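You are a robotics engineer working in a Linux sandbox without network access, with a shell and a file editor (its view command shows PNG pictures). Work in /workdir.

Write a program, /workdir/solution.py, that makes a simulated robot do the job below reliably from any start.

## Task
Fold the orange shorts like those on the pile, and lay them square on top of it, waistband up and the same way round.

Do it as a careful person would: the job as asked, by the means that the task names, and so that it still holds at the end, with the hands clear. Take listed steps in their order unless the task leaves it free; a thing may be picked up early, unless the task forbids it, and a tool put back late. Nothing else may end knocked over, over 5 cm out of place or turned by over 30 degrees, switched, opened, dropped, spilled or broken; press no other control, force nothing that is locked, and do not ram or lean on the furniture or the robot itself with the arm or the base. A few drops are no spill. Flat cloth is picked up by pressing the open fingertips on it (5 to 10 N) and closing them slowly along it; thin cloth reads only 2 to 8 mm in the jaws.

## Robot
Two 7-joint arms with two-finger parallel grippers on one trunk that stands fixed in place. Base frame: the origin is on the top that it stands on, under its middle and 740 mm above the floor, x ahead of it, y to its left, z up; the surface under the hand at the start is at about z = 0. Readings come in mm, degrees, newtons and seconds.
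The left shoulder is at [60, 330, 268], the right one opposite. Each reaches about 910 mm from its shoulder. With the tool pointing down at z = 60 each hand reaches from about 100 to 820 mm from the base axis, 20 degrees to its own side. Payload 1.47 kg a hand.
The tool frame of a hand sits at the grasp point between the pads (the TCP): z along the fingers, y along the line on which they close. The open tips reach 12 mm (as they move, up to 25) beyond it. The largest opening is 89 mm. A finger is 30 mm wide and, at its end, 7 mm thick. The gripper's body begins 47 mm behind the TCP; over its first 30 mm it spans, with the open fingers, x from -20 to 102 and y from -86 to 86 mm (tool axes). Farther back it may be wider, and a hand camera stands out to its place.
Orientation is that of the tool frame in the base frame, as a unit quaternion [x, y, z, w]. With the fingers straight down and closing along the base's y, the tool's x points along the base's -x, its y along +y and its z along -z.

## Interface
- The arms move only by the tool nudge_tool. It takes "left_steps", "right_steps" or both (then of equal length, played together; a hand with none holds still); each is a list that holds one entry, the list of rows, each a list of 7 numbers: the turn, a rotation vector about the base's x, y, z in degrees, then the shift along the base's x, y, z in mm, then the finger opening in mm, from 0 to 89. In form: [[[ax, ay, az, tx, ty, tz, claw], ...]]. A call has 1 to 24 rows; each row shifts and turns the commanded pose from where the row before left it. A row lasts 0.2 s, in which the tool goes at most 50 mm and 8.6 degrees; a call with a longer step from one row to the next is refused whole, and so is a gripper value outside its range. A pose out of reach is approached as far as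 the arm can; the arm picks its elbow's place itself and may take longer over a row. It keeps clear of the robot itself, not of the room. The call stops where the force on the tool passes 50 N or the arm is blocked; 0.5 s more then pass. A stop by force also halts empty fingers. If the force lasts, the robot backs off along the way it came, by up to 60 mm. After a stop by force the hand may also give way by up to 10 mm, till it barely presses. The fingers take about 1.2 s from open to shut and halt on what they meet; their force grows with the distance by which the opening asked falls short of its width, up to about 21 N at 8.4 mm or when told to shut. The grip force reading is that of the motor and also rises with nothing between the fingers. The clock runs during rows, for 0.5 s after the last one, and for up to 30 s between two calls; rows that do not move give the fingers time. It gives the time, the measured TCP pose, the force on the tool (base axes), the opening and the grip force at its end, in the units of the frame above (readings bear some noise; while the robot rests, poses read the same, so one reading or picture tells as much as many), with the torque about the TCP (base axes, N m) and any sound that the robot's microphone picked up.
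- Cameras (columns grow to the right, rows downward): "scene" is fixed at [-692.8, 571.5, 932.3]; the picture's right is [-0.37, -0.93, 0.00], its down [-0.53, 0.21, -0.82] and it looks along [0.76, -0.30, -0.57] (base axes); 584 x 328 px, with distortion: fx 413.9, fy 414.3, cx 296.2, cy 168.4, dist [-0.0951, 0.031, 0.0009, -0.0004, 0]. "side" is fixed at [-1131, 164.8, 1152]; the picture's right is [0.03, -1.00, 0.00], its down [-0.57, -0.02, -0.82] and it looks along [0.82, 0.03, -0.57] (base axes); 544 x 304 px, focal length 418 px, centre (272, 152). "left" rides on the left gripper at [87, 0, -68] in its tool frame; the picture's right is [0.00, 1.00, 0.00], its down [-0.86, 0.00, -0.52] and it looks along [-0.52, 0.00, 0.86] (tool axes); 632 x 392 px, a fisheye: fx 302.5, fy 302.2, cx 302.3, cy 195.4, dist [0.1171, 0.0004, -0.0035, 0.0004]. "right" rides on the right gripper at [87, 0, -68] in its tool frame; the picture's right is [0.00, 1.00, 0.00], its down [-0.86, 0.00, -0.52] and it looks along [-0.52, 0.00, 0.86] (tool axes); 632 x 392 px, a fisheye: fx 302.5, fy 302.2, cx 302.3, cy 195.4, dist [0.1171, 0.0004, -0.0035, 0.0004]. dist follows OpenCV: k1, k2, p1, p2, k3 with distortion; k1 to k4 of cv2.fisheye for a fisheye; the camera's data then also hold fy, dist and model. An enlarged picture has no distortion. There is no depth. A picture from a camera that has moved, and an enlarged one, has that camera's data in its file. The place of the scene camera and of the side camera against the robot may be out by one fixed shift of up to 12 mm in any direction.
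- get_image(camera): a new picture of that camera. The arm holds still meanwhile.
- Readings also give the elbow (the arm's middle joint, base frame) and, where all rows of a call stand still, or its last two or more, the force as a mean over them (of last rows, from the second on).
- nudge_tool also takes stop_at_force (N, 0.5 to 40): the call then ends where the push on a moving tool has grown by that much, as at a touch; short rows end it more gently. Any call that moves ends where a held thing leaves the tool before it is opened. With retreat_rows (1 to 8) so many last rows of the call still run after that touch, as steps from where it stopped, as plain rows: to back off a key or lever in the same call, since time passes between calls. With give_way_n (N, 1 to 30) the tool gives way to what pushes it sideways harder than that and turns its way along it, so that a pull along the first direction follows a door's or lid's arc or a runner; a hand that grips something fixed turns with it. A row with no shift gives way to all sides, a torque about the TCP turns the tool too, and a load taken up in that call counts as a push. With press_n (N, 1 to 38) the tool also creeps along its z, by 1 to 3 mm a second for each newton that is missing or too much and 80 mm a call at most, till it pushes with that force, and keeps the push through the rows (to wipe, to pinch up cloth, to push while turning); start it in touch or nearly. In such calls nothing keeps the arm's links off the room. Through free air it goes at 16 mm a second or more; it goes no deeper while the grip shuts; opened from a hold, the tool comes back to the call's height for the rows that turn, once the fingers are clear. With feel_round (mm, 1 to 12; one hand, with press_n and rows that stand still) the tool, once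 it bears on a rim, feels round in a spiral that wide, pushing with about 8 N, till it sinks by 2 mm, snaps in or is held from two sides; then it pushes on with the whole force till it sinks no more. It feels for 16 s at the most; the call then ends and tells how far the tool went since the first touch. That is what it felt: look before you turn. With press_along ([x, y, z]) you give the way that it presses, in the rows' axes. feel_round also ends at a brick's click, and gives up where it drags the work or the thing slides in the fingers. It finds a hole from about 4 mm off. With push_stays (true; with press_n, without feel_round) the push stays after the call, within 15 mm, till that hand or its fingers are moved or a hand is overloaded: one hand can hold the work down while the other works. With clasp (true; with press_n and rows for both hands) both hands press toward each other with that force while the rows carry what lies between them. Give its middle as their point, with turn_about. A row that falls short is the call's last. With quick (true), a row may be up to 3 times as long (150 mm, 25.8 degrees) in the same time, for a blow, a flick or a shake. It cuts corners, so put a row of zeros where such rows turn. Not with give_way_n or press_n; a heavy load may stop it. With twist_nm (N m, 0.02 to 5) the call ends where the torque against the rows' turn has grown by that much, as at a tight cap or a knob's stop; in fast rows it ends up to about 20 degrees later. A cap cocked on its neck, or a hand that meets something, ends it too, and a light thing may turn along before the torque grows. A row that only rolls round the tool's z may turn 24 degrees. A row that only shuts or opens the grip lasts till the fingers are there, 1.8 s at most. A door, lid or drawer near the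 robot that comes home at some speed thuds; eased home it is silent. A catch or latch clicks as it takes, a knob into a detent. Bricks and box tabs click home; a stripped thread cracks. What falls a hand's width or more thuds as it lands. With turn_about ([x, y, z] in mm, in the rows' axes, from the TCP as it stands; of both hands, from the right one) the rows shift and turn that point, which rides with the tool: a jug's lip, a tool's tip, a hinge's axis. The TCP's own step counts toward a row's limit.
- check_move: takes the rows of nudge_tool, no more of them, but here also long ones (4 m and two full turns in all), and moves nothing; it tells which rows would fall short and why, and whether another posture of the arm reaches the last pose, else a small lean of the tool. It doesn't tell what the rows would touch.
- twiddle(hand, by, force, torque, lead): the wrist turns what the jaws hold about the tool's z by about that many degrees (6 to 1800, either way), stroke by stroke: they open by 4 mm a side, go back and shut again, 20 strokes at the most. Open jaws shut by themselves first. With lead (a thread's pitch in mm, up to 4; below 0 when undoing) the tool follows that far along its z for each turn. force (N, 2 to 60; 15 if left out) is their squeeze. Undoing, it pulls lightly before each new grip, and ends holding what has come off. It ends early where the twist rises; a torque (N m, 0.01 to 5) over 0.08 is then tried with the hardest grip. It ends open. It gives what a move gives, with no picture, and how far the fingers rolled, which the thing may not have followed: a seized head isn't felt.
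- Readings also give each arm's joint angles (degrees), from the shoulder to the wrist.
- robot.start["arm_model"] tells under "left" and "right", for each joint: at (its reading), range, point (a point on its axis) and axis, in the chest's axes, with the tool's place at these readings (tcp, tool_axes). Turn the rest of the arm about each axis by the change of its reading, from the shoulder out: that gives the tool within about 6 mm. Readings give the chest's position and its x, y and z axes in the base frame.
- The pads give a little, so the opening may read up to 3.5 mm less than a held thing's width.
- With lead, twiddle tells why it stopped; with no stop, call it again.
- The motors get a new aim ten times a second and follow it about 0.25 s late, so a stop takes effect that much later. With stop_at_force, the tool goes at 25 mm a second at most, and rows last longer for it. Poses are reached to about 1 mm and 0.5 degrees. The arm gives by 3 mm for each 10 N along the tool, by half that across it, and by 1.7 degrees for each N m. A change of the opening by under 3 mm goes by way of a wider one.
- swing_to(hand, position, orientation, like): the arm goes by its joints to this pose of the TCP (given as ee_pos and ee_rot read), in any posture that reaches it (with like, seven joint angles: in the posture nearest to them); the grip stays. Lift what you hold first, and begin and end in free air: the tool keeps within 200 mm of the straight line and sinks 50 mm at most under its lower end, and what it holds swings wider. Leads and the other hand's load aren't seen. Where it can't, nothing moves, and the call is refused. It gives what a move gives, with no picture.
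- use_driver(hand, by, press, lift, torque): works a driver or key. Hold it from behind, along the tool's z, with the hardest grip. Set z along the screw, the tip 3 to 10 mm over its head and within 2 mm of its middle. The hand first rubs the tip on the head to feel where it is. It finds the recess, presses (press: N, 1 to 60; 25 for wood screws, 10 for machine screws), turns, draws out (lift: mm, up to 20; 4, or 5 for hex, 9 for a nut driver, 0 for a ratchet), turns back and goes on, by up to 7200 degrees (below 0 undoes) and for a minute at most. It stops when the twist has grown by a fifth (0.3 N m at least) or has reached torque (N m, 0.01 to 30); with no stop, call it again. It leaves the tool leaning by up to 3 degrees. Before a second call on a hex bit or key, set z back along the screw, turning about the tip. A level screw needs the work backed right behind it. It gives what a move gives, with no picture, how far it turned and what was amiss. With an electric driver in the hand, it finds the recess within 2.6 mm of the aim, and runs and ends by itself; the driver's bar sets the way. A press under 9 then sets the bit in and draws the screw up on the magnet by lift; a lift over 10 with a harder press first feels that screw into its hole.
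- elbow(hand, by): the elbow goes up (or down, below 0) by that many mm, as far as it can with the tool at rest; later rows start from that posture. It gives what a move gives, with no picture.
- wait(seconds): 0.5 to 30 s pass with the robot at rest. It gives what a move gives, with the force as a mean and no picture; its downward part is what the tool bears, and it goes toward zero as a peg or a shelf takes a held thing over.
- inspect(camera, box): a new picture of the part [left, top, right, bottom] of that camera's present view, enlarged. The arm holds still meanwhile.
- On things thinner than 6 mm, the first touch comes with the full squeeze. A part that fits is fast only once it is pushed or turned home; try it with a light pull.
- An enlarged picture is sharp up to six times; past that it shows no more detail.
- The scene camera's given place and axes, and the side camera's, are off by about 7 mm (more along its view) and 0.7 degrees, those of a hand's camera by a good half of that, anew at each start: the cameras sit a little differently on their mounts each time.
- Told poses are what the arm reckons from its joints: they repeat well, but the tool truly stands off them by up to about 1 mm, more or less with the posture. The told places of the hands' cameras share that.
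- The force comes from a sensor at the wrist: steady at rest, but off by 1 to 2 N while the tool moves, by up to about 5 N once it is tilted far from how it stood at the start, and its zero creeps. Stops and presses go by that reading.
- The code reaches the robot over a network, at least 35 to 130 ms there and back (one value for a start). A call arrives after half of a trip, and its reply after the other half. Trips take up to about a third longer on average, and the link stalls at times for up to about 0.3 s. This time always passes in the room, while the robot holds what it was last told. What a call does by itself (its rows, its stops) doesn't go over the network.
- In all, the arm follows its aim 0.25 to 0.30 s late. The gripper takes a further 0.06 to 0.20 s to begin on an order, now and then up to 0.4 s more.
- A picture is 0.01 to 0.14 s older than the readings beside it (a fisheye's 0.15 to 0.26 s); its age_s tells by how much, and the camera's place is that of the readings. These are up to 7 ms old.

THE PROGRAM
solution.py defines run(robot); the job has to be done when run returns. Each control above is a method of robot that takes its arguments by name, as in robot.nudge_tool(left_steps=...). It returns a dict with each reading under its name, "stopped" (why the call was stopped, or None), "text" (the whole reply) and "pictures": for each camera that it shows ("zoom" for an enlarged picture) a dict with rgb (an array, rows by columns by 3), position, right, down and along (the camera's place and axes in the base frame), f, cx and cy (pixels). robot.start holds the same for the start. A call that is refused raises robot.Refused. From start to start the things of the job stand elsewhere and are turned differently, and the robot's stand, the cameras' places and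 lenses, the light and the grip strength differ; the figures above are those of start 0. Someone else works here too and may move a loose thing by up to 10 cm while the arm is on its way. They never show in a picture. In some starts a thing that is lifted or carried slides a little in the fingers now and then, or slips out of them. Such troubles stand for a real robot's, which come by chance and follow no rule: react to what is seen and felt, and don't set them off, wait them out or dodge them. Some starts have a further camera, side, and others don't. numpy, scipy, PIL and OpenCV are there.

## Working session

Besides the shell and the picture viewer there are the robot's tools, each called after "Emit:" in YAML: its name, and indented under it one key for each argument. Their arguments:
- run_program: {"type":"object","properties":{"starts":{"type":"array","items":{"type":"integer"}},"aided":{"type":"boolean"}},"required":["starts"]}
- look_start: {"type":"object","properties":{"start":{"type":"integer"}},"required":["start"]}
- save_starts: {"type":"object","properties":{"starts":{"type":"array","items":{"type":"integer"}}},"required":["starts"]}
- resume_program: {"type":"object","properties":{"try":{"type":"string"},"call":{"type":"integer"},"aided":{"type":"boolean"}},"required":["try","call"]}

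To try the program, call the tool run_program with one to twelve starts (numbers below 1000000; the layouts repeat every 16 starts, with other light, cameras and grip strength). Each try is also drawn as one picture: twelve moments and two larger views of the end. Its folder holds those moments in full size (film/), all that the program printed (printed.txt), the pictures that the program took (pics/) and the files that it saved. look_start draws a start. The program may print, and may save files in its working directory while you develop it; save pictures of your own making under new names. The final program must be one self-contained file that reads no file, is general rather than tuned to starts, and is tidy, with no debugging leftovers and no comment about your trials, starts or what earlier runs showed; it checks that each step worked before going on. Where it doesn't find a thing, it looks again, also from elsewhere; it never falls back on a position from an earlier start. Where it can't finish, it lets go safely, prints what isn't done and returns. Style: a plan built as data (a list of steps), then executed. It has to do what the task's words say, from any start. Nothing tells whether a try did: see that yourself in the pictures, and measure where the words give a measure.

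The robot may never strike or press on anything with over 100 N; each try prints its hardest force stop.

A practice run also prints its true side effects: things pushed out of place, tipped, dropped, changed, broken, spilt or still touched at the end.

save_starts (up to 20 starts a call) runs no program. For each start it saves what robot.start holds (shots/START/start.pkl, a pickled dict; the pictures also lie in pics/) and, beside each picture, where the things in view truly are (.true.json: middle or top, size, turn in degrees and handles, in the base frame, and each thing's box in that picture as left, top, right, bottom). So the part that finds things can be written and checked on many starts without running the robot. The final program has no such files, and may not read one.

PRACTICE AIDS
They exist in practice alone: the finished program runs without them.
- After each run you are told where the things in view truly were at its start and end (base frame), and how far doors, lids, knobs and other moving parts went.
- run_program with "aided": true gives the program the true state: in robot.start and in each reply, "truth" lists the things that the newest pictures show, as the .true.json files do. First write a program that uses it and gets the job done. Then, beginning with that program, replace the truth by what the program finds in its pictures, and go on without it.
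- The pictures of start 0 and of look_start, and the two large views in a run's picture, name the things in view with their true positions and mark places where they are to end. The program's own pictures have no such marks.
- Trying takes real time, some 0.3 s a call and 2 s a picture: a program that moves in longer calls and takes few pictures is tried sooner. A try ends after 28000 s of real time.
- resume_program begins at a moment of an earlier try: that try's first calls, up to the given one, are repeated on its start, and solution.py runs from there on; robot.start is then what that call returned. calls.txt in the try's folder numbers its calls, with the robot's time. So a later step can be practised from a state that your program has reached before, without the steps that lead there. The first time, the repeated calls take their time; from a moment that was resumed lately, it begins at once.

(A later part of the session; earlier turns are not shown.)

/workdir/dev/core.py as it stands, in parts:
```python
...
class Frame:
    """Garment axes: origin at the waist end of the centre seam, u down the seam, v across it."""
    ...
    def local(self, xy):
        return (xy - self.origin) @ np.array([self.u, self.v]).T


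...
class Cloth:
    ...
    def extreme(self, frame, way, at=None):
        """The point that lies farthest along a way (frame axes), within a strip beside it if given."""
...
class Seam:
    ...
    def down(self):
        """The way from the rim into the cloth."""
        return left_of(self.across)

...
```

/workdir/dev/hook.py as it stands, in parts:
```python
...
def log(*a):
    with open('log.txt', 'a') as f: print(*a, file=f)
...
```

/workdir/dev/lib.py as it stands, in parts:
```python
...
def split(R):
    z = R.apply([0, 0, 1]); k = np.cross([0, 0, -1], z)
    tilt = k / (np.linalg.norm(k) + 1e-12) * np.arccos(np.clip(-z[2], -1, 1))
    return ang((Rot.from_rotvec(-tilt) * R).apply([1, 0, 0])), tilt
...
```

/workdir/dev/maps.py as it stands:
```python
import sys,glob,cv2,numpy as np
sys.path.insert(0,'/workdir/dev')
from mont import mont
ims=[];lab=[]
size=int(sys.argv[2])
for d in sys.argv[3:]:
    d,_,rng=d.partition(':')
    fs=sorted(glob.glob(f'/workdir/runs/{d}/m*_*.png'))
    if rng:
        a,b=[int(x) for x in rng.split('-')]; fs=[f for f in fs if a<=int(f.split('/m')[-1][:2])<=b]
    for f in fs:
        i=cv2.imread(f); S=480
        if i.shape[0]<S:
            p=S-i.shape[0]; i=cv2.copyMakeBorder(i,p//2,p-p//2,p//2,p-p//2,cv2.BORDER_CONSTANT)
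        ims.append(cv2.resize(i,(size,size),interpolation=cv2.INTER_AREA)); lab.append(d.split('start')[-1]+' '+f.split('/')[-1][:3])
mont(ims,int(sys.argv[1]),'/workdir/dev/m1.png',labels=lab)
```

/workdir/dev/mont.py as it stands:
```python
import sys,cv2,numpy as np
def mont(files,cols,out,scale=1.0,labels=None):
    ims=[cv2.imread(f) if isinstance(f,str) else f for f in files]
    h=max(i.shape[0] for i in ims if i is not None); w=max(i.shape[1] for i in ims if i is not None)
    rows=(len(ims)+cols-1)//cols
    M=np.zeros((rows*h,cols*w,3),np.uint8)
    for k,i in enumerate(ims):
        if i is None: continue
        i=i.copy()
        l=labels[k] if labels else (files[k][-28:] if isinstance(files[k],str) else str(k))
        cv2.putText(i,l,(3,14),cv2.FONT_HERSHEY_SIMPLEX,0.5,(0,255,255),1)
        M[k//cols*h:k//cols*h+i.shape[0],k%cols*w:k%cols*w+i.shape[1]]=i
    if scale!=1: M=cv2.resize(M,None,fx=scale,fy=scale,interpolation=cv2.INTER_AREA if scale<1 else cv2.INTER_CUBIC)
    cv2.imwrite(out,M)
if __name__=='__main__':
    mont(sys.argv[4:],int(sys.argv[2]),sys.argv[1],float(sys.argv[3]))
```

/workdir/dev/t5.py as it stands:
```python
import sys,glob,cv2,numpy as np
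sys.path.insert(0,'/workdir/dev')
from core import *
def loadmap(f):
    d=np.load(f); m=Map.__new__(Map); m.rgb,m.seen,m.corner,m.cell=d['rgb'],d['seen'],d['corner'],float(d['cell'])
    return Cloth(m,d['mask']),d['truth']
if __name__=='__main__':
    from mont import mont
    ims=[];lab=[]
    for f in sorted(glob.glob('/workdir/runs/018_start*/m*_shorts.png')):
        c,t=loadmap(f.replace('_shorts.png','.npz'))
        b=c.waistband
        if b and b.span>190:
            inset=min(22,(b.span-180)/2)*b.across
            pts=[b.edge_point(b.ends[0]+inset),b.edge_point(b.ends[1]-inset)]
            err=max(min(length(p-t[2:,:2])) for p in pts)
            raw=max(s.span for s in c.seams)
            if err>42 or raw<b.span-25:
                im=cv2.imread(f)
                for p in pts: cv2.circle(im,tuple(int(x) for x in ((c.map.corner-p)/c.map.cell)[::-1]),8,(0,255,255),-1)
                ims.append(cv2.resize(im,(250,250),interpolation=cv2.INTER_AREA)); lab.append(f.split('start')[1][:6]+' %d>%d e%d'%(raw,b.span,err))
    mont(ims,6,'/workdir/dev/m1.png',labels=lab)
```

Emit:
run_program:
  starts: [48,49,50,51,52,53,54,55,56,57,60,61]
  aided: true

```text
start 48: the program ran to its end; ended at 400 s after 199 calls; force stops 0; side effects: crew shorts is still touched; picture: runs/025_start48/film.png
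truly, at the start (base frame, mm): orange shorts middle [103.0, 160.0, 27.0], its own corners (two of the hem, then the upper outer ends) [[103.0, 207.0, 2.0], [101.0, 107.0, 1.0], [94.0, 103.0, 32.0], [47.0, 115.0, 2.0]], the middle of its top edge [113.0, 78.0, 28.0], 27% lying open; blue plug middle [499.0, 581.0, 7.0], turned -90.0 degrees; blue t-shirt middle [340.0, 260.0, 29.0], its own corners (two of the hem, then the upper outer ends) [[442.0, 212.0, 2.0], [343.0, 324.0, 1.0], [343.0, 303.0, 20.0], [376.0, 181.0, 1.0]], the middle of its top edge [272.0, 283.0, 5.0], 21% lying open; blue t-shirt middle [326.0, -627.0, 28.0], its own corners (two of the hem, then the upper outer ends) [[348.0, -545.0, 2.0], [425.0, -710.0, 9.0], [302.0, -684.0, 1.0], [309.0, -600.0, 1.0]], the middle of its top edge [306.0, -692.0, 3.0], 20% lying open
truly, at the end (base frame, mm): orange shorts middle [333.0, -65.0, 224.0], its own corners (two of the hem, then the upper outer ends) [[363.0, -237.0, 55.0], [359.0, 105.0, 70.0], [333.0, 64.0, 363.0], [325.0, -191.0, 367.0]], the middle of its top edge [314.0, -70.0, 358.0], 14% lying open; blue t-shirt middle [340.0, 260.0, 29.0], its own corners (two of the hem, then the upper outer ends) [[442.0, 212.0, 2.0], [343.0, 324.0, 1.0], [343.0, 303.0, 20.0], [376.0, 181.0, 1.0]], the middle of its top edge [272.0, 283.0, 5.0], 21% lying open

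start 49: the program ran to its end; ended at 402 s after 190 calls; force stops 0; side effects: none; picture: runs/025_start49/film.png
truly, at the start (base frame, mm): orange shorts middle [101.0, 160.0, 33.0], its own corners (two of the hem, then the upper outer ends) [[142.0, 154.0, 1.0], [124.0, 235.0, 2.0], [73.0, 198.0, 1.0], [75.0, 157.0, 1.0]], the middle of its top edge [1.0, 145.0, 6.0], 25% lying open; blue t-shirt middle [340.0, 261.0, 29.0], its own corners (two of the hem, then the upper outer ends) [[442.0, 213.0, 2.0], [343.0, 324.0, 1.0], [343.0, 303.0, 20.0], [376.0, 181.0, 1.0]], the middle of its top edge [272.0, 283.0, 5.0], 21% lying open; blue plug middle [499.0, 581.0, 7.0], turned -90.0 degrees
truly, at the end (base frame, mm): orange shorts middle [412.0, -58.0, 4.0], its own corners (two of the hem, then the upper outer ends) [[568.0, -251.0, 12.0], [569.0, 149.0, 11.0], [259.0, 64.0, 5.0], [257.0, -176.0, 9.0]], the middle of its top edge [250.0, -62.0, 2.0], 95% lying open; blue t-shirt middle [340.0, 261.0, 29.0], its own corners (two of the hem, then the upper outer ends) [[442.0, 213.0, 2.0], [343.0, 324.0, 1.0], [343.0, 303.0, 20.0], [376.0, 181.0, 1.0]], the middle of its top edge [272.0, 283.0, 5.0], 21% lying open; folded orange shorts middle [96.0, -529.0, 38.0], turned -94.0 degrees; folded orange shorts middle [86.0, -537.0, 22.0], turned -92.0 degrees; folded orange shorts middle [91.0, -527.0, 7.0], turned -95.0 degrees

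start 50: the program ran to its end; ended at 402 s after 186 calls; force stops 0; side effects: none; picture: runs/025_start50/film.png
truly, at the start (base frame, mm): orange shorts middle [101.0, 160.0, 33.0], its own corners (two of the hem, then the upper outer ends) [[142.0, 154.0, 1.0], [124.0, 235.0, 2.0], [73.0, 198.0, 1.0], [75.0, 157.0, 1.0]], the middle of its top edge [1.0, 145.0, 6.0], 25% lying open; blue plug middle [499.0, 581.0, 7.0], turned -90.0 degrees; blue t-shirt middle [340.0, 260.0, 29.0], its own corners (two of the hem, then the upper outer ends) [[442.0, 212.0, 2.0], [343.0, 324.0, 1.0], [343.0, 303.0, 20.0], [376.0, 181.0, 1.0]], the middle of its top edge [272.0, 283.0, 5.0], 21% lying open
truly, at the end (base frame, mm): orange shorts middle [417.0, -61.0, 7.0], its own corners (two of the hem, then the upper outer ends) [[563.0, -236.0, 20.0], [570.0, 99.0, 2.0], [269.0, 54.0, 10.0], [251.0, -176.0, 13.0]], the middle of its top edge [258.0, -67.0, 5.0], 86% lying open; blue t-shirt middle [340.0, 260.0, 29.0], its own corners (two of the hem, then the upper outer ends) [[442.0, 212.0, 2.0], [343.0, 324.0, 1.0], [343.0, 303.0, 20.0], [376.0, 181.0, 1.0]], the middle of its top edge [272.0, 283.0, 5.0], 21% lying open; folded orange shorts middle [103.0, -543.0, 38.0], turned -96.0 degrees; folded orange shorts middle [99.0, -539.0, 7.0], turned -97.0 degrees; folded orange shorts middle [93.0, -548.0, 22.0], turned -95.0 degrees
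lay: the shorts would not lie flat
lay: a hand did not get to its place

start 51: the program ran to its end; ended at 401 s after 193 calls; force stops 0; side effects: none; picture: runs/025_start51/film.png
truly, at the start (base frame, mm): orange shorts middle [101.0, 160.0, 33.0], its own corners (two of the hem, then the upper outer ends) [[142.0, 154.0, 1.0], [124.0, 235.0, 2.0], [73.0, 198.0, 1.0], [75.0, 157.0, 1.0]], the middle of its top edge [1.0, 145.0, 6.0], 25% lying open; blue t-shirt middle [340.0, 260.0, 29.0], its own corners (two of the hem, then the upper outer ends) [[442.0, 212.0, 2.0], [343.0, 324.0, 1.0], [343.0, 303.0, 20.0], [376.0, 181.0, 1.0]], the middle of its top edge [272.0, 283.0, 5.0], 21% lying open; blue plug middle [499.0, 581.0, 7.0], turned -90.0 degrees
truly, at the end (base frame, mm): orange shorts middle [413.0, -63.0, 5.0], its own corners (two of the hem, then the upper outer ends) [[573.0, -253.0, 10.0], [575.0, 123.0, 14.0], [259.0, 59.0, 7.0], [249.0, -187.0, 17.0]], the middle of its top edge [254.0, -74.0, 6.0], 93% lying open; blue t-shirt middle [340.0, 260.0, 29.0], its own corners (two of the hem, then the upper outer ends) [[442.0, 212.0, 2.0], [343.0, 324.0, 1.0], [343.0, 303.0, 20.0], [376.0, 181.0, 1.0]], the middle of its top edge [272.0, 283.0, 5.0], 21% lying open; folded orange shorts middle [104.0, -551.0, 38.0], turned -82.0 degrees

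start 52: the program ran to its end; ended at 403 s after 173 calls; force stops 0; side effects: none; picture: runs/025_start52/film.png
truly, at the start (base frame, mm): orange shorts middle [45.0, 150.0, 33.0], its own corners (two of the hem, then the upper outer ends) [[4.0, 156.0, 1.0], [22.0, 75.0, 2.0], [73.0, 112.0, 1.0], [71.0, 153.0, 1.0]], the middle of its top edge [145.0, 165.0, 6.0], 25% lying open; blue plug middle [449.0, 581.0, 7.0], turned -90.0 degrees; blue t-shirt middle [290.0, 261.0, 29.0], its own corners (two of the hem, then the upper outer ends) [[392.0, 213.0, 2.0], [293.0, 324.0, 1.0], [293.0, 303.0, 20.0], [326.0, 181.0, 1.0]], the middle of its top edge [222.0, 283.0, 5.0], 21% lying open
truly, at the end (base frame, mm): orange shorts middle [409.0, -62.0, 5.0], its own corners (two of the hem, then the upper outer ends) [[557.0, -247.0, 12.0], [570.0, 114.0, 13.0], [258.0, 62.0, 10.0], [262.0, -151.0, 11.0]], the middle of its top edge [248.0, -54.0, 2.0], 89% lying open; blue t-shirt middle [290.0, 261.0, 29.0], its own corners (two of the hem, then the upper outer ends) [[392.0, 213.0, 2.0], [293.0, 324.0, 1.0], [293.0, 303.0, 20.0], [326.0, 181.0, 1.0]], the middle of its top edge [222.0, 283.0, 5.0], 21% lying open; folded orange shorts middle [56.0, -525.0, 38.0], turned -96.0 degrees; blue plug middle [449.0, 581.0, 7.0], turned -90.0 degrees; folded orange shorts middle [51.0, -521.0, 7.0], turned -98.0 degrees; folded orange shorts middle [45.0, -530.0, 22.0], turned -95.0 degrees

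start 53: the program ran to its end; ended at 400 s after 190 calls; force stops 0; side effects: none; picture: runs/025_start53/film.png
truly, at the start (base frame, mm): orange shorts middle [101.0, 160.0, 33.0], its own corners (two of the hem, then the upper outer ends) [[142.0, 154.0, 1.0], [124.0, 235.0, 2.0], [73.0, 198.0, 1.0], [75.0, 157.0, 1.0]], the middle of its top edge [1.0, 145.0, 6.0], 25% lying open; blue plug middle [499.0, 581.0, 7.0], turned -90.0 degrees; blue t-shirt middle [340.0, 261.0, 29.0], its own corners (two of the hem, then the upper outer ends) [[442.0, 213.0, 2.0], [343.0, 324.0, 1.0], [343.0, 303.0, 20.0], [376.0, 181.0, 1.0]], the middle of its top edge [272.0, 283.0, 5.0], 21% lying open
truly, at the end (base frame, mm): orange shorts middle [429.0, -176.0, 15.0], its own corners (two of the hem, then the upper outer ends) [[491.0, -414.0, 11.0], [301.0, 8.0, 10.0], [361.0, -53.0, 2.0], [541.0, -202.0, 4.0]], the middle of its top edge [471.0, -108.0, 2.0], 53% lying open; blue t-shirt middle [340.0, 261.0, 28.0], its own corners (two of the hem, then the upper outer ends) [[442.0, 213.0, 2.0], [343.0, 324.0, 1.0], [343.0, 303.0, 20.0], [376.0, 181.0, 1.0]], the middle of its top edge [272.0, 283.0, 5.0], 21% lying open; blue t-shirt middle [326.0, -627.0, 28.0], its own corners (two of the hem, then the upper outer ends) [[348.0, -545.0, 2.0], [426.0, -710.0, 9.0], [303.0, -684.0, 1.0], [309.0, -600.0, 1.0]], the middle of its top edge [306.0, -692.0, 3.0], 20% lying open
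lay: the shorts would not lie flat
lay: the shorts would not lie flat

start 54: the program ran to its end; ended at 402 s after 186 calls; force stops 0; side effects: crew shorts is still touched; picture: runs/025_start54/film.png
truly, at the start (base frame, mm): orange shorts middle [95.0, 150.0, 33.0], its own corners (two of the hem, then the upper outer ends) [[54.0, 156.0, 1.0], [72.0, 75.0, 2.0], [123.0, 112.0, 1.0], [121.0, 153.0, 1.0]], the middle of its top edge [195.0, 165.0, 6.0], 25% lying open; blue plug middle [499.0, 581.0, 7.0], turned -90.0 degrees; blue t-shirt middle [340.0, 260.0, 29.0], its own corners (two of the hem, then the upper outer ends) [[442.0, 212.0, 2.0], [343.0, 324.0, 1.0], [343.0, 303.0, 20.0], [376.0, 181.0, 1.0]], the middle of its top edge [272.0, 283.0, 5.0], 21% lying open
truly, at the end (base frame, mm): orange shorts middle [340.0, -62.0, 218.0], its own corners (two of the hem, then the upper outer ends) [[354.0, -217.0, 65.0], [347.0, 92.0, 50.0], [320.0, 52.0, 377.0], [325.0, -168.0, 380.0]], the middle of its top edge [314.0, -54.0, 356.0], 16% lying open; blue t-shirt middle [340.0, 260.0, 29.0], its own corners (two of the hem, then the upper outer ends) [[442.0, 212.0, 2.0], [343.0, 324.0, 1.0], [343.0, 303.0, 20.0], [376.0, 181.0, 1.0]], the middle of its top edge [272.0, 283.0, 5.0], 21% lying open

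start 55: the program ran to its end; ended at 402 s after 187 calls; force stops 0; side effects: crew shorts is still touched; picture: runs/025_start55/film.png
truly, at the start (base frame, mm): orange shorts middle [101.0, 160.0, 33.0], its own corners (two of the hem, then the upper outer ends) [[142.0, 154.0, 1.0], [124.0, 235.0, 2.0], [73.0, 198.0, 1.0], [75.0, 157.0, 1.0]], the middle of its top edge [1.0, 145.0, 6.0], 25% lying open; blue t-shirt middle [340.0, 261.0, 29.0], its own corners (two of the hem, then the upper outer ends) [[442.0, 213.0, 2.0], [343.0, 324.0, 1.0], [343.0, 303.0, 20.0], [376.0, 181.0, 1.0]], the middle of its top edge [272.0, 283.0, 5.0], 21% lying open; blue plug middle [499.0, 581.0, 7.0], turned -90.0 degrees
truly, at the end (base frame, mm): orange shorts middle [410.0, -70.0, 5.0], its own corners (two of the hem, then the upper outer ends) [[542.0, -268.0, 22.0], [578.0, 119.0, 22.0], [272.0, 65.0, 4.0], [268.0, -190.0, 1.0]], the middle of its top edge [256.0, -67.0, 7.0], 90% lying open; blue t-shirt middle [340.0, 261.0, 29.0], its own corners (two of the hem, then the upper outer ends) [[442.0, 213.0, 2.0], [343.0, 324.0, 1.0], [343.0, 303.0, 20.0], [376.0, 181.0, 1.0]], the middle of its top edge [272.0, 283.0, 5.0], 21% lying open; folded orange shorts middle [94.0, -552.0, 7.0], turned -87.0 degrees; folded orange shorts middle [96.0, -548.0, 38.0], turned -85.0 degrees; folded orange shorts middle [90.0, -557.0, 22.0], turned -84.0 degrees

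start 56: the program ran to its end; ended at 401 s after 188 calls; force stops 0; side effects: crew shorts is still touched; picture: runs/025_start56/film.png
truly, at the start (base frame, mm): orange shorts middle [101.0, 160.0, 33.0], its own corners (two of the hem, then the upper outer ends) [[142.0, 154.0, 1.0], [124.0, 235.0, 2.0], [73.0, 198.0, 1.0], [75.0, 157.0, 1.0]], the middle of its top edge [1.0, 145.0, 6.0], 25% lying open; blue plug middle [499.0, 581.0, 7.0], turned -90.0 degrees; blue t-shirt middle [340.0, 260.0, 29.0], its own corners (two of the hem, then the upper outer ends) [[442.0, 212.0, 2.0], [343.0, 324.0, 1.0], [343.0, 303.0, 20.0], [376.0, 181.0, 1.0]], the middle of its top edge [272.0, 283.0, 5.0], 21% lying open; blue t-shirt middle [326.0, -627.0, 28.0], its own corners (two of the hem, then the upper outer ends) [[348.0, -545.0, 2.0], [425.0, -710.0, 9.0], [302.0, -684.0, 1.0], [309.0, -600.0, 1.0]], the middle of its top edge [306.0, -692.0, 3.0], 20% lying open
truly, at the end (base frame, mm): orange shorts middle [458.0, -72.0, 9.0], its own corners (two of the hem, then the upper outer ends) [[577.0, -266.0, 18.0], [568.0, 133.0, 29.0], [340.0, 42.0, 2.0], [331.0, -178.0, 14.0]], the middle of its top edge [321.0, -78.0, 7.0], 60% lying open; blue t-shirt middle [340.0, 260.0, 29.0], its own corners (two of the hem, then the upper outer ends) [[442.0, 212.0, 2.0], [343.0, 324.0, 1.0], [343.0, 303.0, 20.0], [376.0, 181.0, 1.0]], the middle of its top edge [272.0, 283.0, 5.0], 21% lying open; folded orange shorts middle [112.0, -514.0, 7.0], turned -91.0 degrees; folded orange shorts middle [116.0, -511.0, 38.0], turned -90.0 degrees; folded orange shorts middle [108.0, -522.0, 22.0], turned -89.0 degrees
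lay: the shorts would not lie flat
lay: the shorts would not lie flat

start 57: the program ran to its end; ended at 401 s after 201 calls; force stops 0; side effects: crew shorts is still touched; picture: runs/025_start57/film.png
truly, at the start (base frame, mm): orange shorts middle [51.0, 160.0, 33.0], its own corners (two of the hem, then the upper outer ends) [[92.0, 154.0, 1.0], [74.0, 235.0, 2.0], [23.0, 198.0, 1.0], [25.0, 157.0, 1.0]], the middle of its top edge [-49.0, 145.0, 6.0], 25% lying open; blue plug middle [449.0, 581.0, 7.0], turned -90.0 degrees; blue t-shirt middle [290.0, 260.0, 29.0], its own corners (two of the hem, then the upper outer ends) [[392.0, 212.0, 2.0], [293.0, 324.0, 1.0], [293.0, 303.0, 20.0], [326.0, 181.0, 1.0]], the middle of its top edge [222.0, 283.0, 5.0], 21% lying open
truly, at the end (base frame, mm): orange shorts middle [324.0, -58.0, 249.0], its own corners (two of the hem, then the upper outer ends) [[332.0, 115.0, 394.0], [331.0, -243.0, 413.0], [294.0, -176.0, 102.0], [347.0, 56.0, 101.0]], the middle of its top edge [311.0, -50.0, 92.0], 25% lying open; blue t-shirt middle [290.0, 260.0, 29.0], its own corners (two of the hem, then the upper outer ends) [[392.0, 212.0, 2.0], [293.0, 324.0, 1.0], [293.0, 303.0, 20.0], [326.0, 181.0, 1.0]], the middle of its top edge [222.0, 283.0, 5.0], 21% lying open
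lay: the shorts would not lie flat
lay: the shorts would not lie flat
lay: the shorts would not lie flat

start 60: the program ran to its end; ended at 401 s after 193 calls; force stops 0; side effects: none; picture: runs/025_start60/film.png
truly, at the start (base frame, mm): orange shorts middle [101.0, 160.0, 33.0], its own corners (two of the hem, then the upper outer ends) [[142.0, 154.0, 1.0], [124.0, 235.0, 2.0], [73.0, 198.0, 1.0], [75.0, 157.0, 1.0]], the middle of its top edge [1.0, 145.0, 6.0], 25% lying open; blue t-shirt middle [340.0, 260.0, 29.0], its own corners (two of the hem, then the upper outer ends) [[442.0, 212.0, 2.0], [343.0, 324.0, 1.0], [343.0, 303.0, 20.0], [376.0, 181.0, 1.0]], the middle of its top edge [272.0, 283.0, 5.0], 21% lying open; blue plug middle [499.0, 581.0, 7.0], turned -90.0 degrees
truly, at the end (base frame, mm): orange shorts middle [411.0, -71.0, 6.0], its own corners (two of the hem, then the upper outer ends) [[560.0, -261.0, 10.0], [581.0, 101.0, 13.0], [263.0, 53.0, 9.0], [257.0, -164.0, 18.0]], the middle of its top edge [256.0, -71.0, 2.0], 89% lying open; blue t-shirt middle [340.0, 260.0, 29.0], its own corners (two of the hem, then the upper outer ends) [[442.0, 212.0, 2.0], [343.0, 324.0, 1.0], [343.0, 303.0, 20.0], [376.0, 181.0, 1.0]], the middle of its top edge [272.0, 283.0, 5.0], 21% lying open

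start 61: the program ran to its end; ended at 248 s after 131 calls; force stops 0; side effects: none; picture: runs/025_start61/film.png
truly, at the start (base frame, mm): orange shorts middle [101.0, 160.0, 33.0], its own corners (two of the hem, then the upper outer ends) [[142.0, 154.0, 1.0], [124.0, 235.0, 2.0], [73.0, 198.0, 1.0], [75.0, 157.0, 1.0]], the middle of its top edge [1.0, 145.0, 6.0], 25% lying open; blue plug middle [499.0, 581.0, 7.0], turned -90.0 degrees; blue t-shirt middle [340.0, 260.0, 29.0], its own corners (two of the hem, then the upper outer ends) [[442.0, 212.0, 2.0], [343.0, 324.0, 1.0], [343.0, 303.0, 20.0], [376.0, 181.0, 1.0]], the middle of its top edge [272.0, 283.0, 5.0], 21% lying open
truly, at the end (base frame, mm): orange shorts middle [392.0, -213.0, 10.0], its own corners (two of the hem, then the upper outer ends) [[378.0, -29.0, 3.0], [339.0, -137.0, 19.0], [483.0, -398.0, 11.0], [267.0, -304.0, 21.0]], the middle of its top edge [366.0, -349.0, 5.0], 59% lying open; blue t-shirt middle [326.0, -627.0, 28.0], its own corners (two of the hem, then the upper outer ends) [[348.0, -545.0, 2.0], [425.0, -710.0, 9.0], [302.0, -684.0, 1.0], [309.0, -600.0, 1.0]], the middle of its top edge [306.0, -692.0, 3.0], 20% lying open; folded orange shorts middle [94.0, -535.0, 38.0], turned -90.0 degrees; folded orange shorts middle [85.0, -547.0, 22.0], turned -89.0 degrees; folded orange shorts middle [90.0, -538.0, 7.0], turned -92.0 degrees
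lay: the shorts would not lie flat
lay: a hand did not get to its place
lay: a hand did not get to its place
lay: a hand did not get to its place
Not done: lay; fold leg on leg; fold the legs up; measure the pile; lay them on the pile; check the pile; take the hands away
```

```bash
cd /workdir; cat > dev/t12.py <<'E'
import sys,glob,re
for d in sorted(glob.glob(f'/workdir/runs/{sys.argv[1]}_start*')):
    out=[]
    L=open(d+'/log.txt').read().splitlines()
    for l in L:
        if 'VAR' in l: out.append('|V'+l.split()[-1])
        elif '> hang' in l: out.append('|W')
        elif 'FLIP' in l or 'turn_face' in l: out.append('|FLIP')
        elif '> spread' in l: out.append('|S')
        elif '> draw' in l: out.append('|D')
        elif l.startswith('!!'): out.append('|!!'+l[13:30])
        elif 'seen m' in l: s=re.search(r'seen m(\d+).* n(\[\S+\]) open (\S+) top (\d+)',l); last=f' m{s[1]} n{s[2]} t{s[4]}'
        elif 'fit flat' in l: out.append(last+' '+l.split()[-3][1:]+'g'+l.split()[-1])
        elif 'apart' in l: out.append('a'+l.split()[-1][:-1])
    print(d[-2:],''.join(out))
E
python3 dev/t12.py 025; grep -B6 "did not get" runs/025_start61/log.txt runs/025_start50/log.txt | cut -c1-420 | head -60
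```

```text
48 |D|D|S|W m06 n[254,-66,4] t28 .958g8|V0a217 m07 n[253,-67,3] t27 .958g10|V1a219 m08 n[251,-68,3] t25 .961g14|V2a171 m09 n[247,-68,2] t26 .952g12|V3a213 m10 n[246,-71,2] t25 .949g12|V0a215 m11 n[247,-70,2] t26 .949g12|V1a217 m12 n[249,-71,2] t25 .954g12|V2a172 m13 n[246,-64,2] t25 .949g14|V3a222 m14 n[249,-74,2] t26 .947g12|V0a221
49 |D|D|S|W m06 n[254,-59,1] t31 .918g21|FLIP m07 n[228,-110,8] t33 .825g97|V2a159 m08 n[247,-67,7] t33 .843g74|S|V3a221 m10 n[239,-65,3] t22 .957g16|V0a217 m11 n[255,-62,3] t22 .955g12|V1a211 m12 n[256,-63,3] t21 .955g14|V2a172 m13 n[250,-59,3] t26 .945g18|V3a211 m14 n[250,-62,2] t21 .959g12|V0
50 |D|D|S|W m06 n[262,-67,1] t29 .909g28|FLIP m07 n[268,-112,6] t37 .720g53|!!the shorts would |W|!!a hand did not ge|D|D|S|S|W m14 n[254,-67,1] t32 .951g14|FLIP m15 n[255,-135,6] t30 .797g74|V3a192
51 |D|D|S|W m06 n[257,-57,1] t24 .939g13|FLIP m07 n[241,-95,9] t48 .755g82|V2a165 m08 n[242,-75,7] t30 .928g14|V3a207 m09 n[245,-72,8] t26 .937g14|V0a205 m10 n[248,-69,7] t27 .932g13|V1a208 m11 n[258,-74,7] t23 .959g10|V2a169 m12 n[250,-72,6] t23 .934g16|V3a220 m13 n[256,-73,5] t23 .930g21|V0a220 m14 n[254,-74,6] t24 .936g20|V1
52 |D|D|S|S|W m07 n[252,-74,4] t28 .921g30|V0a176 m08 n[251,-68,4] t34 .878g32|S|V1a200 m10 n[254,-65,4] t28 .927g34|V2a173 m11 n[259,-57,2] t24 .912g18|S|V3a206
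53 |D|D|S|W m06 n[244,-59,1] t25 .961g16|FLIP m07 n[230,-127,7] t40 .774g73|!!the shorts would |D|D|W m11 n[247,-67,10] t32 .958g10|FLIP m12 n[228,-81,2] t37 .788g94|V2a174 m13 n[255,-59,1] t24 .936g13|FLIP m14 n[260,-46,20] t36 .709g93|!!the shorts would |D|D|S
54 |D|D|S|W m06 n[258,-61,2] t36 .851g78|S|V2a168 m08 n[251,-58,2] t35 .864g71|V3a213 m09 n[390,118,4] t44 .757g88|S|V0a222 m11 n[260,-62,2] t29 .912g19|S|V1a208 m13 n[261,-64,2] t26 .954g14|V2a166
55 |D|D|S|S|D|S|S|D|S|W m12 n[252,-65,5] t41 .948g16|V3a213 m13 n[247,-66,4] t43 .941g14|V0a213 m14 n[248,-64,4] t38 .937g19|V1
56 |D|D|S|S|W m07 n[245,-77,8] t24 .951g12|FLIP m08 n[261,-48,2] t46 .694g94|V2a166 m09 n[253,-64,2] t62 .672g111|!!the shorts would |W m11 n[248,-62,2] t49 .682g116|!!the shorts would |D|D|S|S|W
57 |D|D|S|S|W m07 n[245,-52,3] t26 .943g13|FLIP m08 n[239,-91,3] t29 .753g78|V1a171 m09 n[246,-62,3] t36 .678g117|!!the shorts would |W m11 n[244,-56,3] t33 .695g86|!!the shorts would |W m13 n[241,-67,3] t34 .737g104|S|!!the shorts would |D|D|S
60 |D|D|S|W m06 n[250,-58,2] t31 .949g16|FLIP m07 n[241,-92,4] t38 .709g78|V1a198 m08 n[256,-71,2] t30 .946g18|V2a166 m09 n[247,-71,2] t27 .914g22|V3a194 m10 n[248,-71,2] t26 .921g16|V0a196 m11 n[248,-71,2] t25 .918g23|V1a195 m12 n[247,-73,2] t27 .903g22|V2a164 m13 n[244,-70,2] t26 .899g24|V3a190
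61 |D|D|S|W m06 n[257,-66,1] t24 .956g12|FLIP m07 n[259,-49,6] t39 .681g100|!!the shorts would |D|D|W|!!a hand did not ge|W|!!a hand did not ge|W|!!a hand did not ge
runs/025_start61/log.txt- > hang_by_waist
runs/025_start61/log.txt-  band 249 True
runs/025_start61/log.txt-   106 swing t=210 r[465,-382,227] F[0,0,0] w32.5 q[-25,-13,14,131,9,61,8] n[366,-349,5] 
runs/025_start61/log.txt-   REFUSED swing_to it found no way there; nothing moved {'hand': 'left', 'position': [275.2231476586863, -301.2783899452634, 227.43238399197574], 'like': [71.04805162428863, -20.0, 0.0, 120.0, 0.0, 80.0, 47.66852767151201], 'orientation': [-0.9783269928759672, 0.2024194754862783, -0.00883782516277729, 0.04271467898181391]}
runs/025_start61/log.txt-   108 nudge t=214 l[277,-283,230] F[0,0,0] w57.5 q[53,49,40,52,-32,91,61] n[366,-349,5]  NOTE left hand out of reach, approached as far as the arm can: row 17 (row 17: the arm would meet the other arm; short by 18.0 mm and 1.0 degrees)
runs/025_start61/log.txt-   109 nudge t=215 l[277,-283,231] F[0,0,0] w57.5 q[53,49,40,52,-31,91,61] n[366,-349,5]  NOTE left hand out of reach, approached as far as the arm can: row 1 (row 1: the arm would meet the other arm; short by 19.0 mm and 1.0 degrees)
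runs/025_start61/log.txt:!!  Trouble('a hand did not get to its place')
--
runs/025_start61/log.txt- > hang_by_waist
runs/025_start61/log.txt-  band 248 True
runs/025_start61/log.txt-   116 swing t=226 r[462,-381,228] F[0,0,0] w45.2 q[-25,-13,15,131,10,62,8] n[366,-349,5] 
runs/025_start61/log.txt-   REFUSED swing_to it found no way there; nothing moved {'hand': 'left', 'position': [274.24483976677277, -303.00248175205996, 227.43238399197574], 'like': [71.17525402174378, -20.0, 0.0, 120.0, 0.0, 80.0, 47.61211415696894], 'orientation': [-0.9780013900019491, 0.20398683830122, -0.008906257701157399, 0.04270046285332055]}
runs/025_start61/log.txt-   118 nudge t=230 l[276,-281,232] F[0,0,0] w57.5 q[53,49,40,52,-32,92,61] n[366,-349,5]  NOTE left hand out of reach, approached as far as the arm can: row 17 (row 17: the arm would meet the other arm; short by 24.0 mm and 1.0 degrees)
runs/025_start61/log.txt-   119 nudge t=231 l[276,-281,232] F[0,0,0] w57.5 q[52,49,41,52,-32,92,61] n[366,-349,5]  NOTE left hand out of reach, approached as far as the arm can: row 1 (row 1: the arm would meet the other arm; short by 22.0 mm and 1.0 degrees)
runs/025_start61/log.txt:!!  Trouble('a hand did not get to its place')
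--
runs/025_start61/log.txt- > hang_by_waist
runs/025_start61/log.txt-  band 249 True
runs/025_start61/log.txt-   126 swing t=241 r[462,-383,227] F[0,0,0] w45.2 q[-22,-13,11,131,8,61,9] n[366,-349,5] 
runs/025_start61/log.txt-   REFUSED swing_to it found no way there; nothing moved {'hand': 'left', 'position': [273.57815085583684, -303.3770485028671, 227.43238399197574], 'like': [71.24008367380694, -20.0, 0.0, 120.0, 0.0, 80.0, 47.76909055564607], 'orientation': [-0.9781651061394089, 0.2032003301600462, -0.008871918014108502, 0.04270761085425139]}
runs/025_start61/log.txt-   128 nudge t=245 l[276,-286,231] F[0,0,0] w57.5 q[54,50,40,50,-32,92,61] n[366,-349,5]  NOTE left hand out of reach, approached as far as the arm can: row 17 (row 17: the arm would meet the other arm; short by 18.0 mm and 1.0 degrees)
runs/025_start61/log.txt-   129 nudge t=246 l[276,-286,231] F[0,0,0] w57.5 q[54,50,40,50,-32,92,61] n[366,-349,5]  NOTE left hand out of reach, approached as far as the arm can: row 1 (row 1: the arm would meet the other arm; short by 17.0 mm and 1.0 degrees)
runs/025_start61/log.txt:!!  Trouble('a hand did not get to its place')
--
runs/025_start50/log.txt- > hang_by_waist
runs/025_start50/log.txt-  band 261 True
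runs/025_start50/log.txt-   83 swing t=171 r[510,-196,228] F[0,0,0] w44.9 q[18,-1,-3,118,6,62,-20] n[268,-112,6] 
runs/025_start50/log.txt-   REFUSED swing_to it found no way there; nothing moved {'hand': 'left', 'position': [356.0419256271378, -203.30088094927243, 227.43238399197574], 'like': [60.87209453781997, -20.0, 0.0, 120.0, 0.0, 80.0, 63.06626189041867], 'orientation': [-0.9988650840200729, -0.01912832902909991, 0.0008351608816748493, 0.04361139140670651]}
runs/025_start50/log.txt-   85 nudge t=174 l[355,-167,235] F[0,0,0] w57.7 q[30,30,42,82,-22,80,75] n[268,-112,6]  NOTE left hand out of reach, approached as far as the arm can: row 14 (row 14: the arm would meet the other arm; short by 38.0 mm and 0.0 degrees)
runs/025_start50/log.txt-   86 nudge t=175 l[355,-166,236] F[0,0,0] w57.7 q[29,30,42,82,-22,80,74] n[268,-112,6]  NOTE left hand out of reach, approached as far as the arm can: row 1 (row 1: the arm would meet the other arm; short by 37.0 mm and 0.0 degrees)
runs/025_start50/log.txt:!!  Trouble('a hand did not get to its place')
```

```bash
cd /workdir; python3 dev/maps.py 5 270 025_start49:7-8 025_start50:7-7 025_start50:15-15 025_start51:7-8 025_start53:7-7 025_start53:12-14 025_start56:8-9 025_start57:8-9 025_start60:7-9 025_start61:7-7 025_start60:13-13 025_start51:13-13
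```

```text
(no output)
```

View /workdir/dev/m1.png

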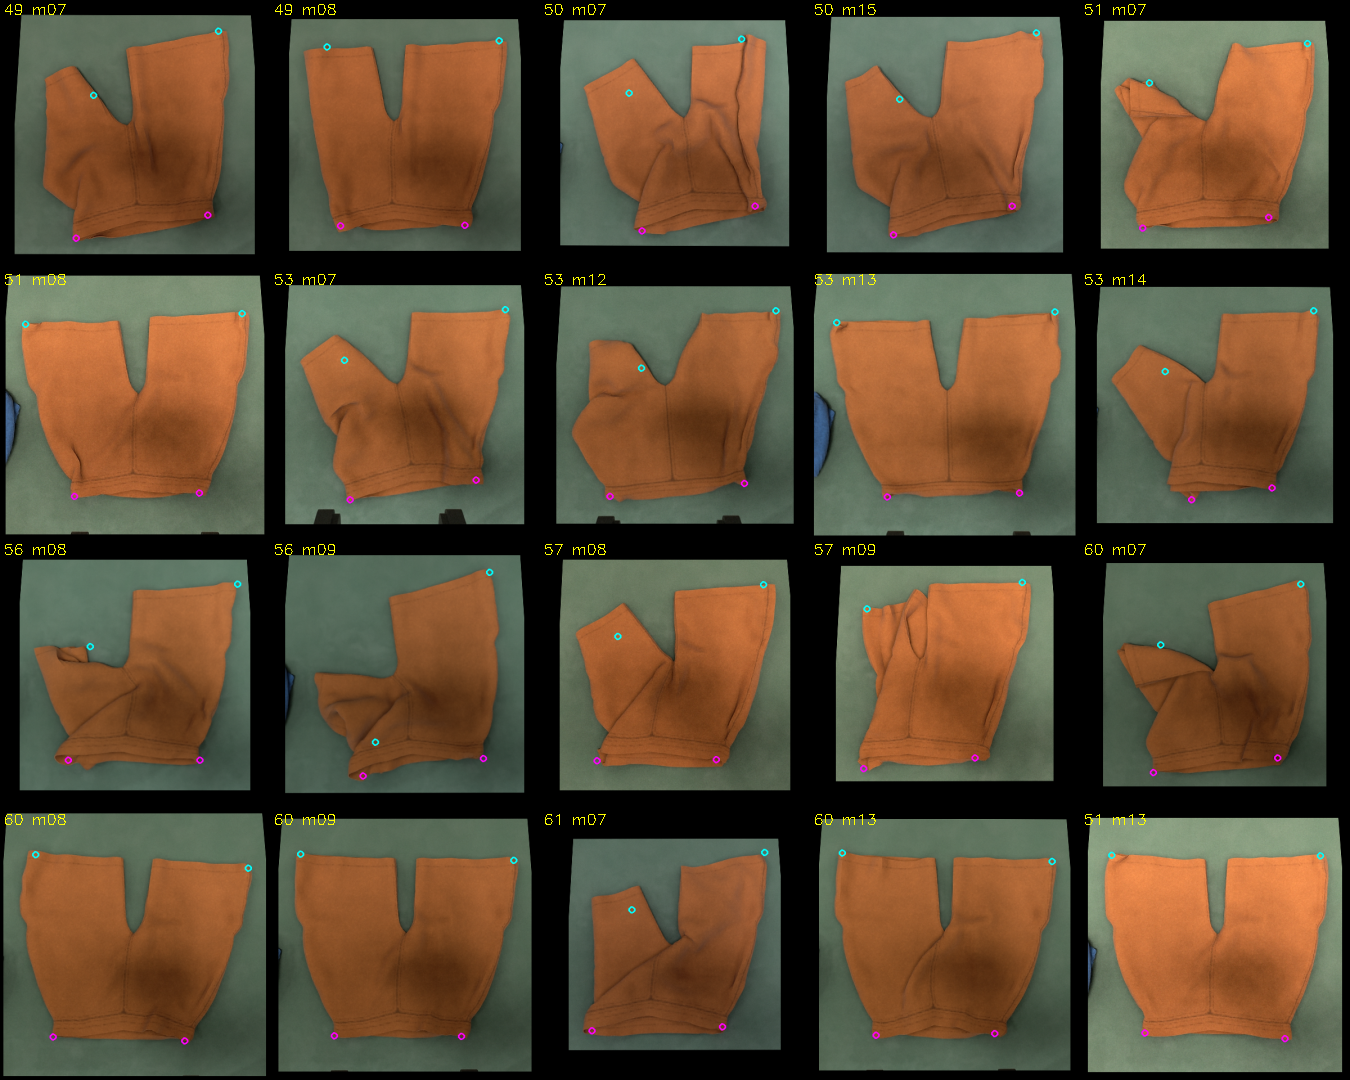

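```bash
cd /workdir/dev; cat > t13.py <<'E'
import sys,glob,re
from t5 import *
from multiprocessing import Pool
def one(a):
    f,kind=a
    c,t=loadmap(f); b=c.waistband
    if not b or b.span<215: return
    fr=Frame(b.ends.mean(0),b.down); uvt=fr.local(t[:,:2])
    if np.abs(uvt[2:,0]).max()>50: return
    face=int(np.sign(uvt[3,1]-uvt[2,1]))
    u,v=fr.local(np.concatenate([s.points for s in c.seams if s.down@fr.u>0.8])).T
    k=np.abs(u)<35; u,v=u[k],v[k]
    st=[u[np.abs(v-at)<20] for at in (-75,0,75)]
    if not all(map(len,st)): return (kind,face,None,None,f[14:-4])
    s=np.array([np.percentile(x,80) for x in st]); e=np.array([c.extreme(fr,(-1,0),at)[0] for at in (-75,0,75)])
    return (kind,face,round(s@[-.5,1,-.5]),round((s-e)[1]),f[14:-4])
jobs=[]
for run in sys.argv[1:]:
  for d in sorted(glob.glob(f'/workdir/runs/{run}_start*')):
    L=open(d+'/log.txt').read()
    for m in re.finditer(r'> (hang_by_waist|spread|draw_out)(?:(?!seen m|!!).)*? seen m(\d+)',L,re.S):
        jobs.append((f'{d}/m{int(m[2]):02d}.npz',m[1][0]))
R=[r for r in Pool(8).map(one,jobs) if r]
for kind in 'sdh':
    for face in (1,-1):
        print(kind,face,' '.join(f'{r[2]}/{r[3]}' for r in R if r[0]==kind and r[1]==face))
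E
nproc; time python3 t13.py 018 019 022 025
```

```text
2
s 1 0/29 0/29 -1/30 2/28 None/None 1/30 -1/30 -6/29 -1/30 0/27 -5/30 -4/30 -10/28 -4/28 0/29 -2/30 -1/30 1/28 -2/31 -3/31 0/29 -1/31 -6/28 -4/29 -3/30 -2/30 -4/29 -4/29 -4/29 0/30
s -1 8/45 9/47 6/36 -1/38 10/34 8/47 9/45 -5/35 1/43 8/45 12/47 10/44 9/45 10/40 8/47 11/47 9/45 9/42 4/33 11/46 9/46 7/42 7/45
d 1 -5/30 -2/28 15/48 1/30 -2/29 2/29 -11/32 -7/30 -3/29 4/28 -2/30
d -1 -2/46
h 1 3/28 2/25 2/26 3/26 1/26 2/28 1/26 3/-173 2/28 3/26 None/None 5/43 3/28 1/26 2/26 0/27 4/25 3/26 2/29 3/28 None/None 2/29 2/29 1/27 2/28 2/26 3/26 2/26 2/28 2/27 2/27 3/25 3/26 3/26 4/26 1/27 None/None 2/29 2/28 2/25 2/28 2/27 3/24 4/27 1/27 2/25 2/25 3/27 0/27 1/30 0/28 2/24 4/28
h -1 6/26 9/38 -3/44 10/41 9/29 10/37 11/35 11/41 10/34 11/42 11/44 12/46 10/40 9/40 9/40 11/45 11/42 10/40 9/43 11/41 11/40 10/42 8/38 10/41 7/42 8/47 7/40 9/45 10/40 9/35 10/39 11/38 10/45 13/29 9/28 9/39 10/43 9/42 9/41 12/40 5/46 7/47 6/44 7/45 12/-133 12/47 13/-139 13/-18 15/-140
real	1m36.087s
user	3m3.743s
sys	0m1.737s
```

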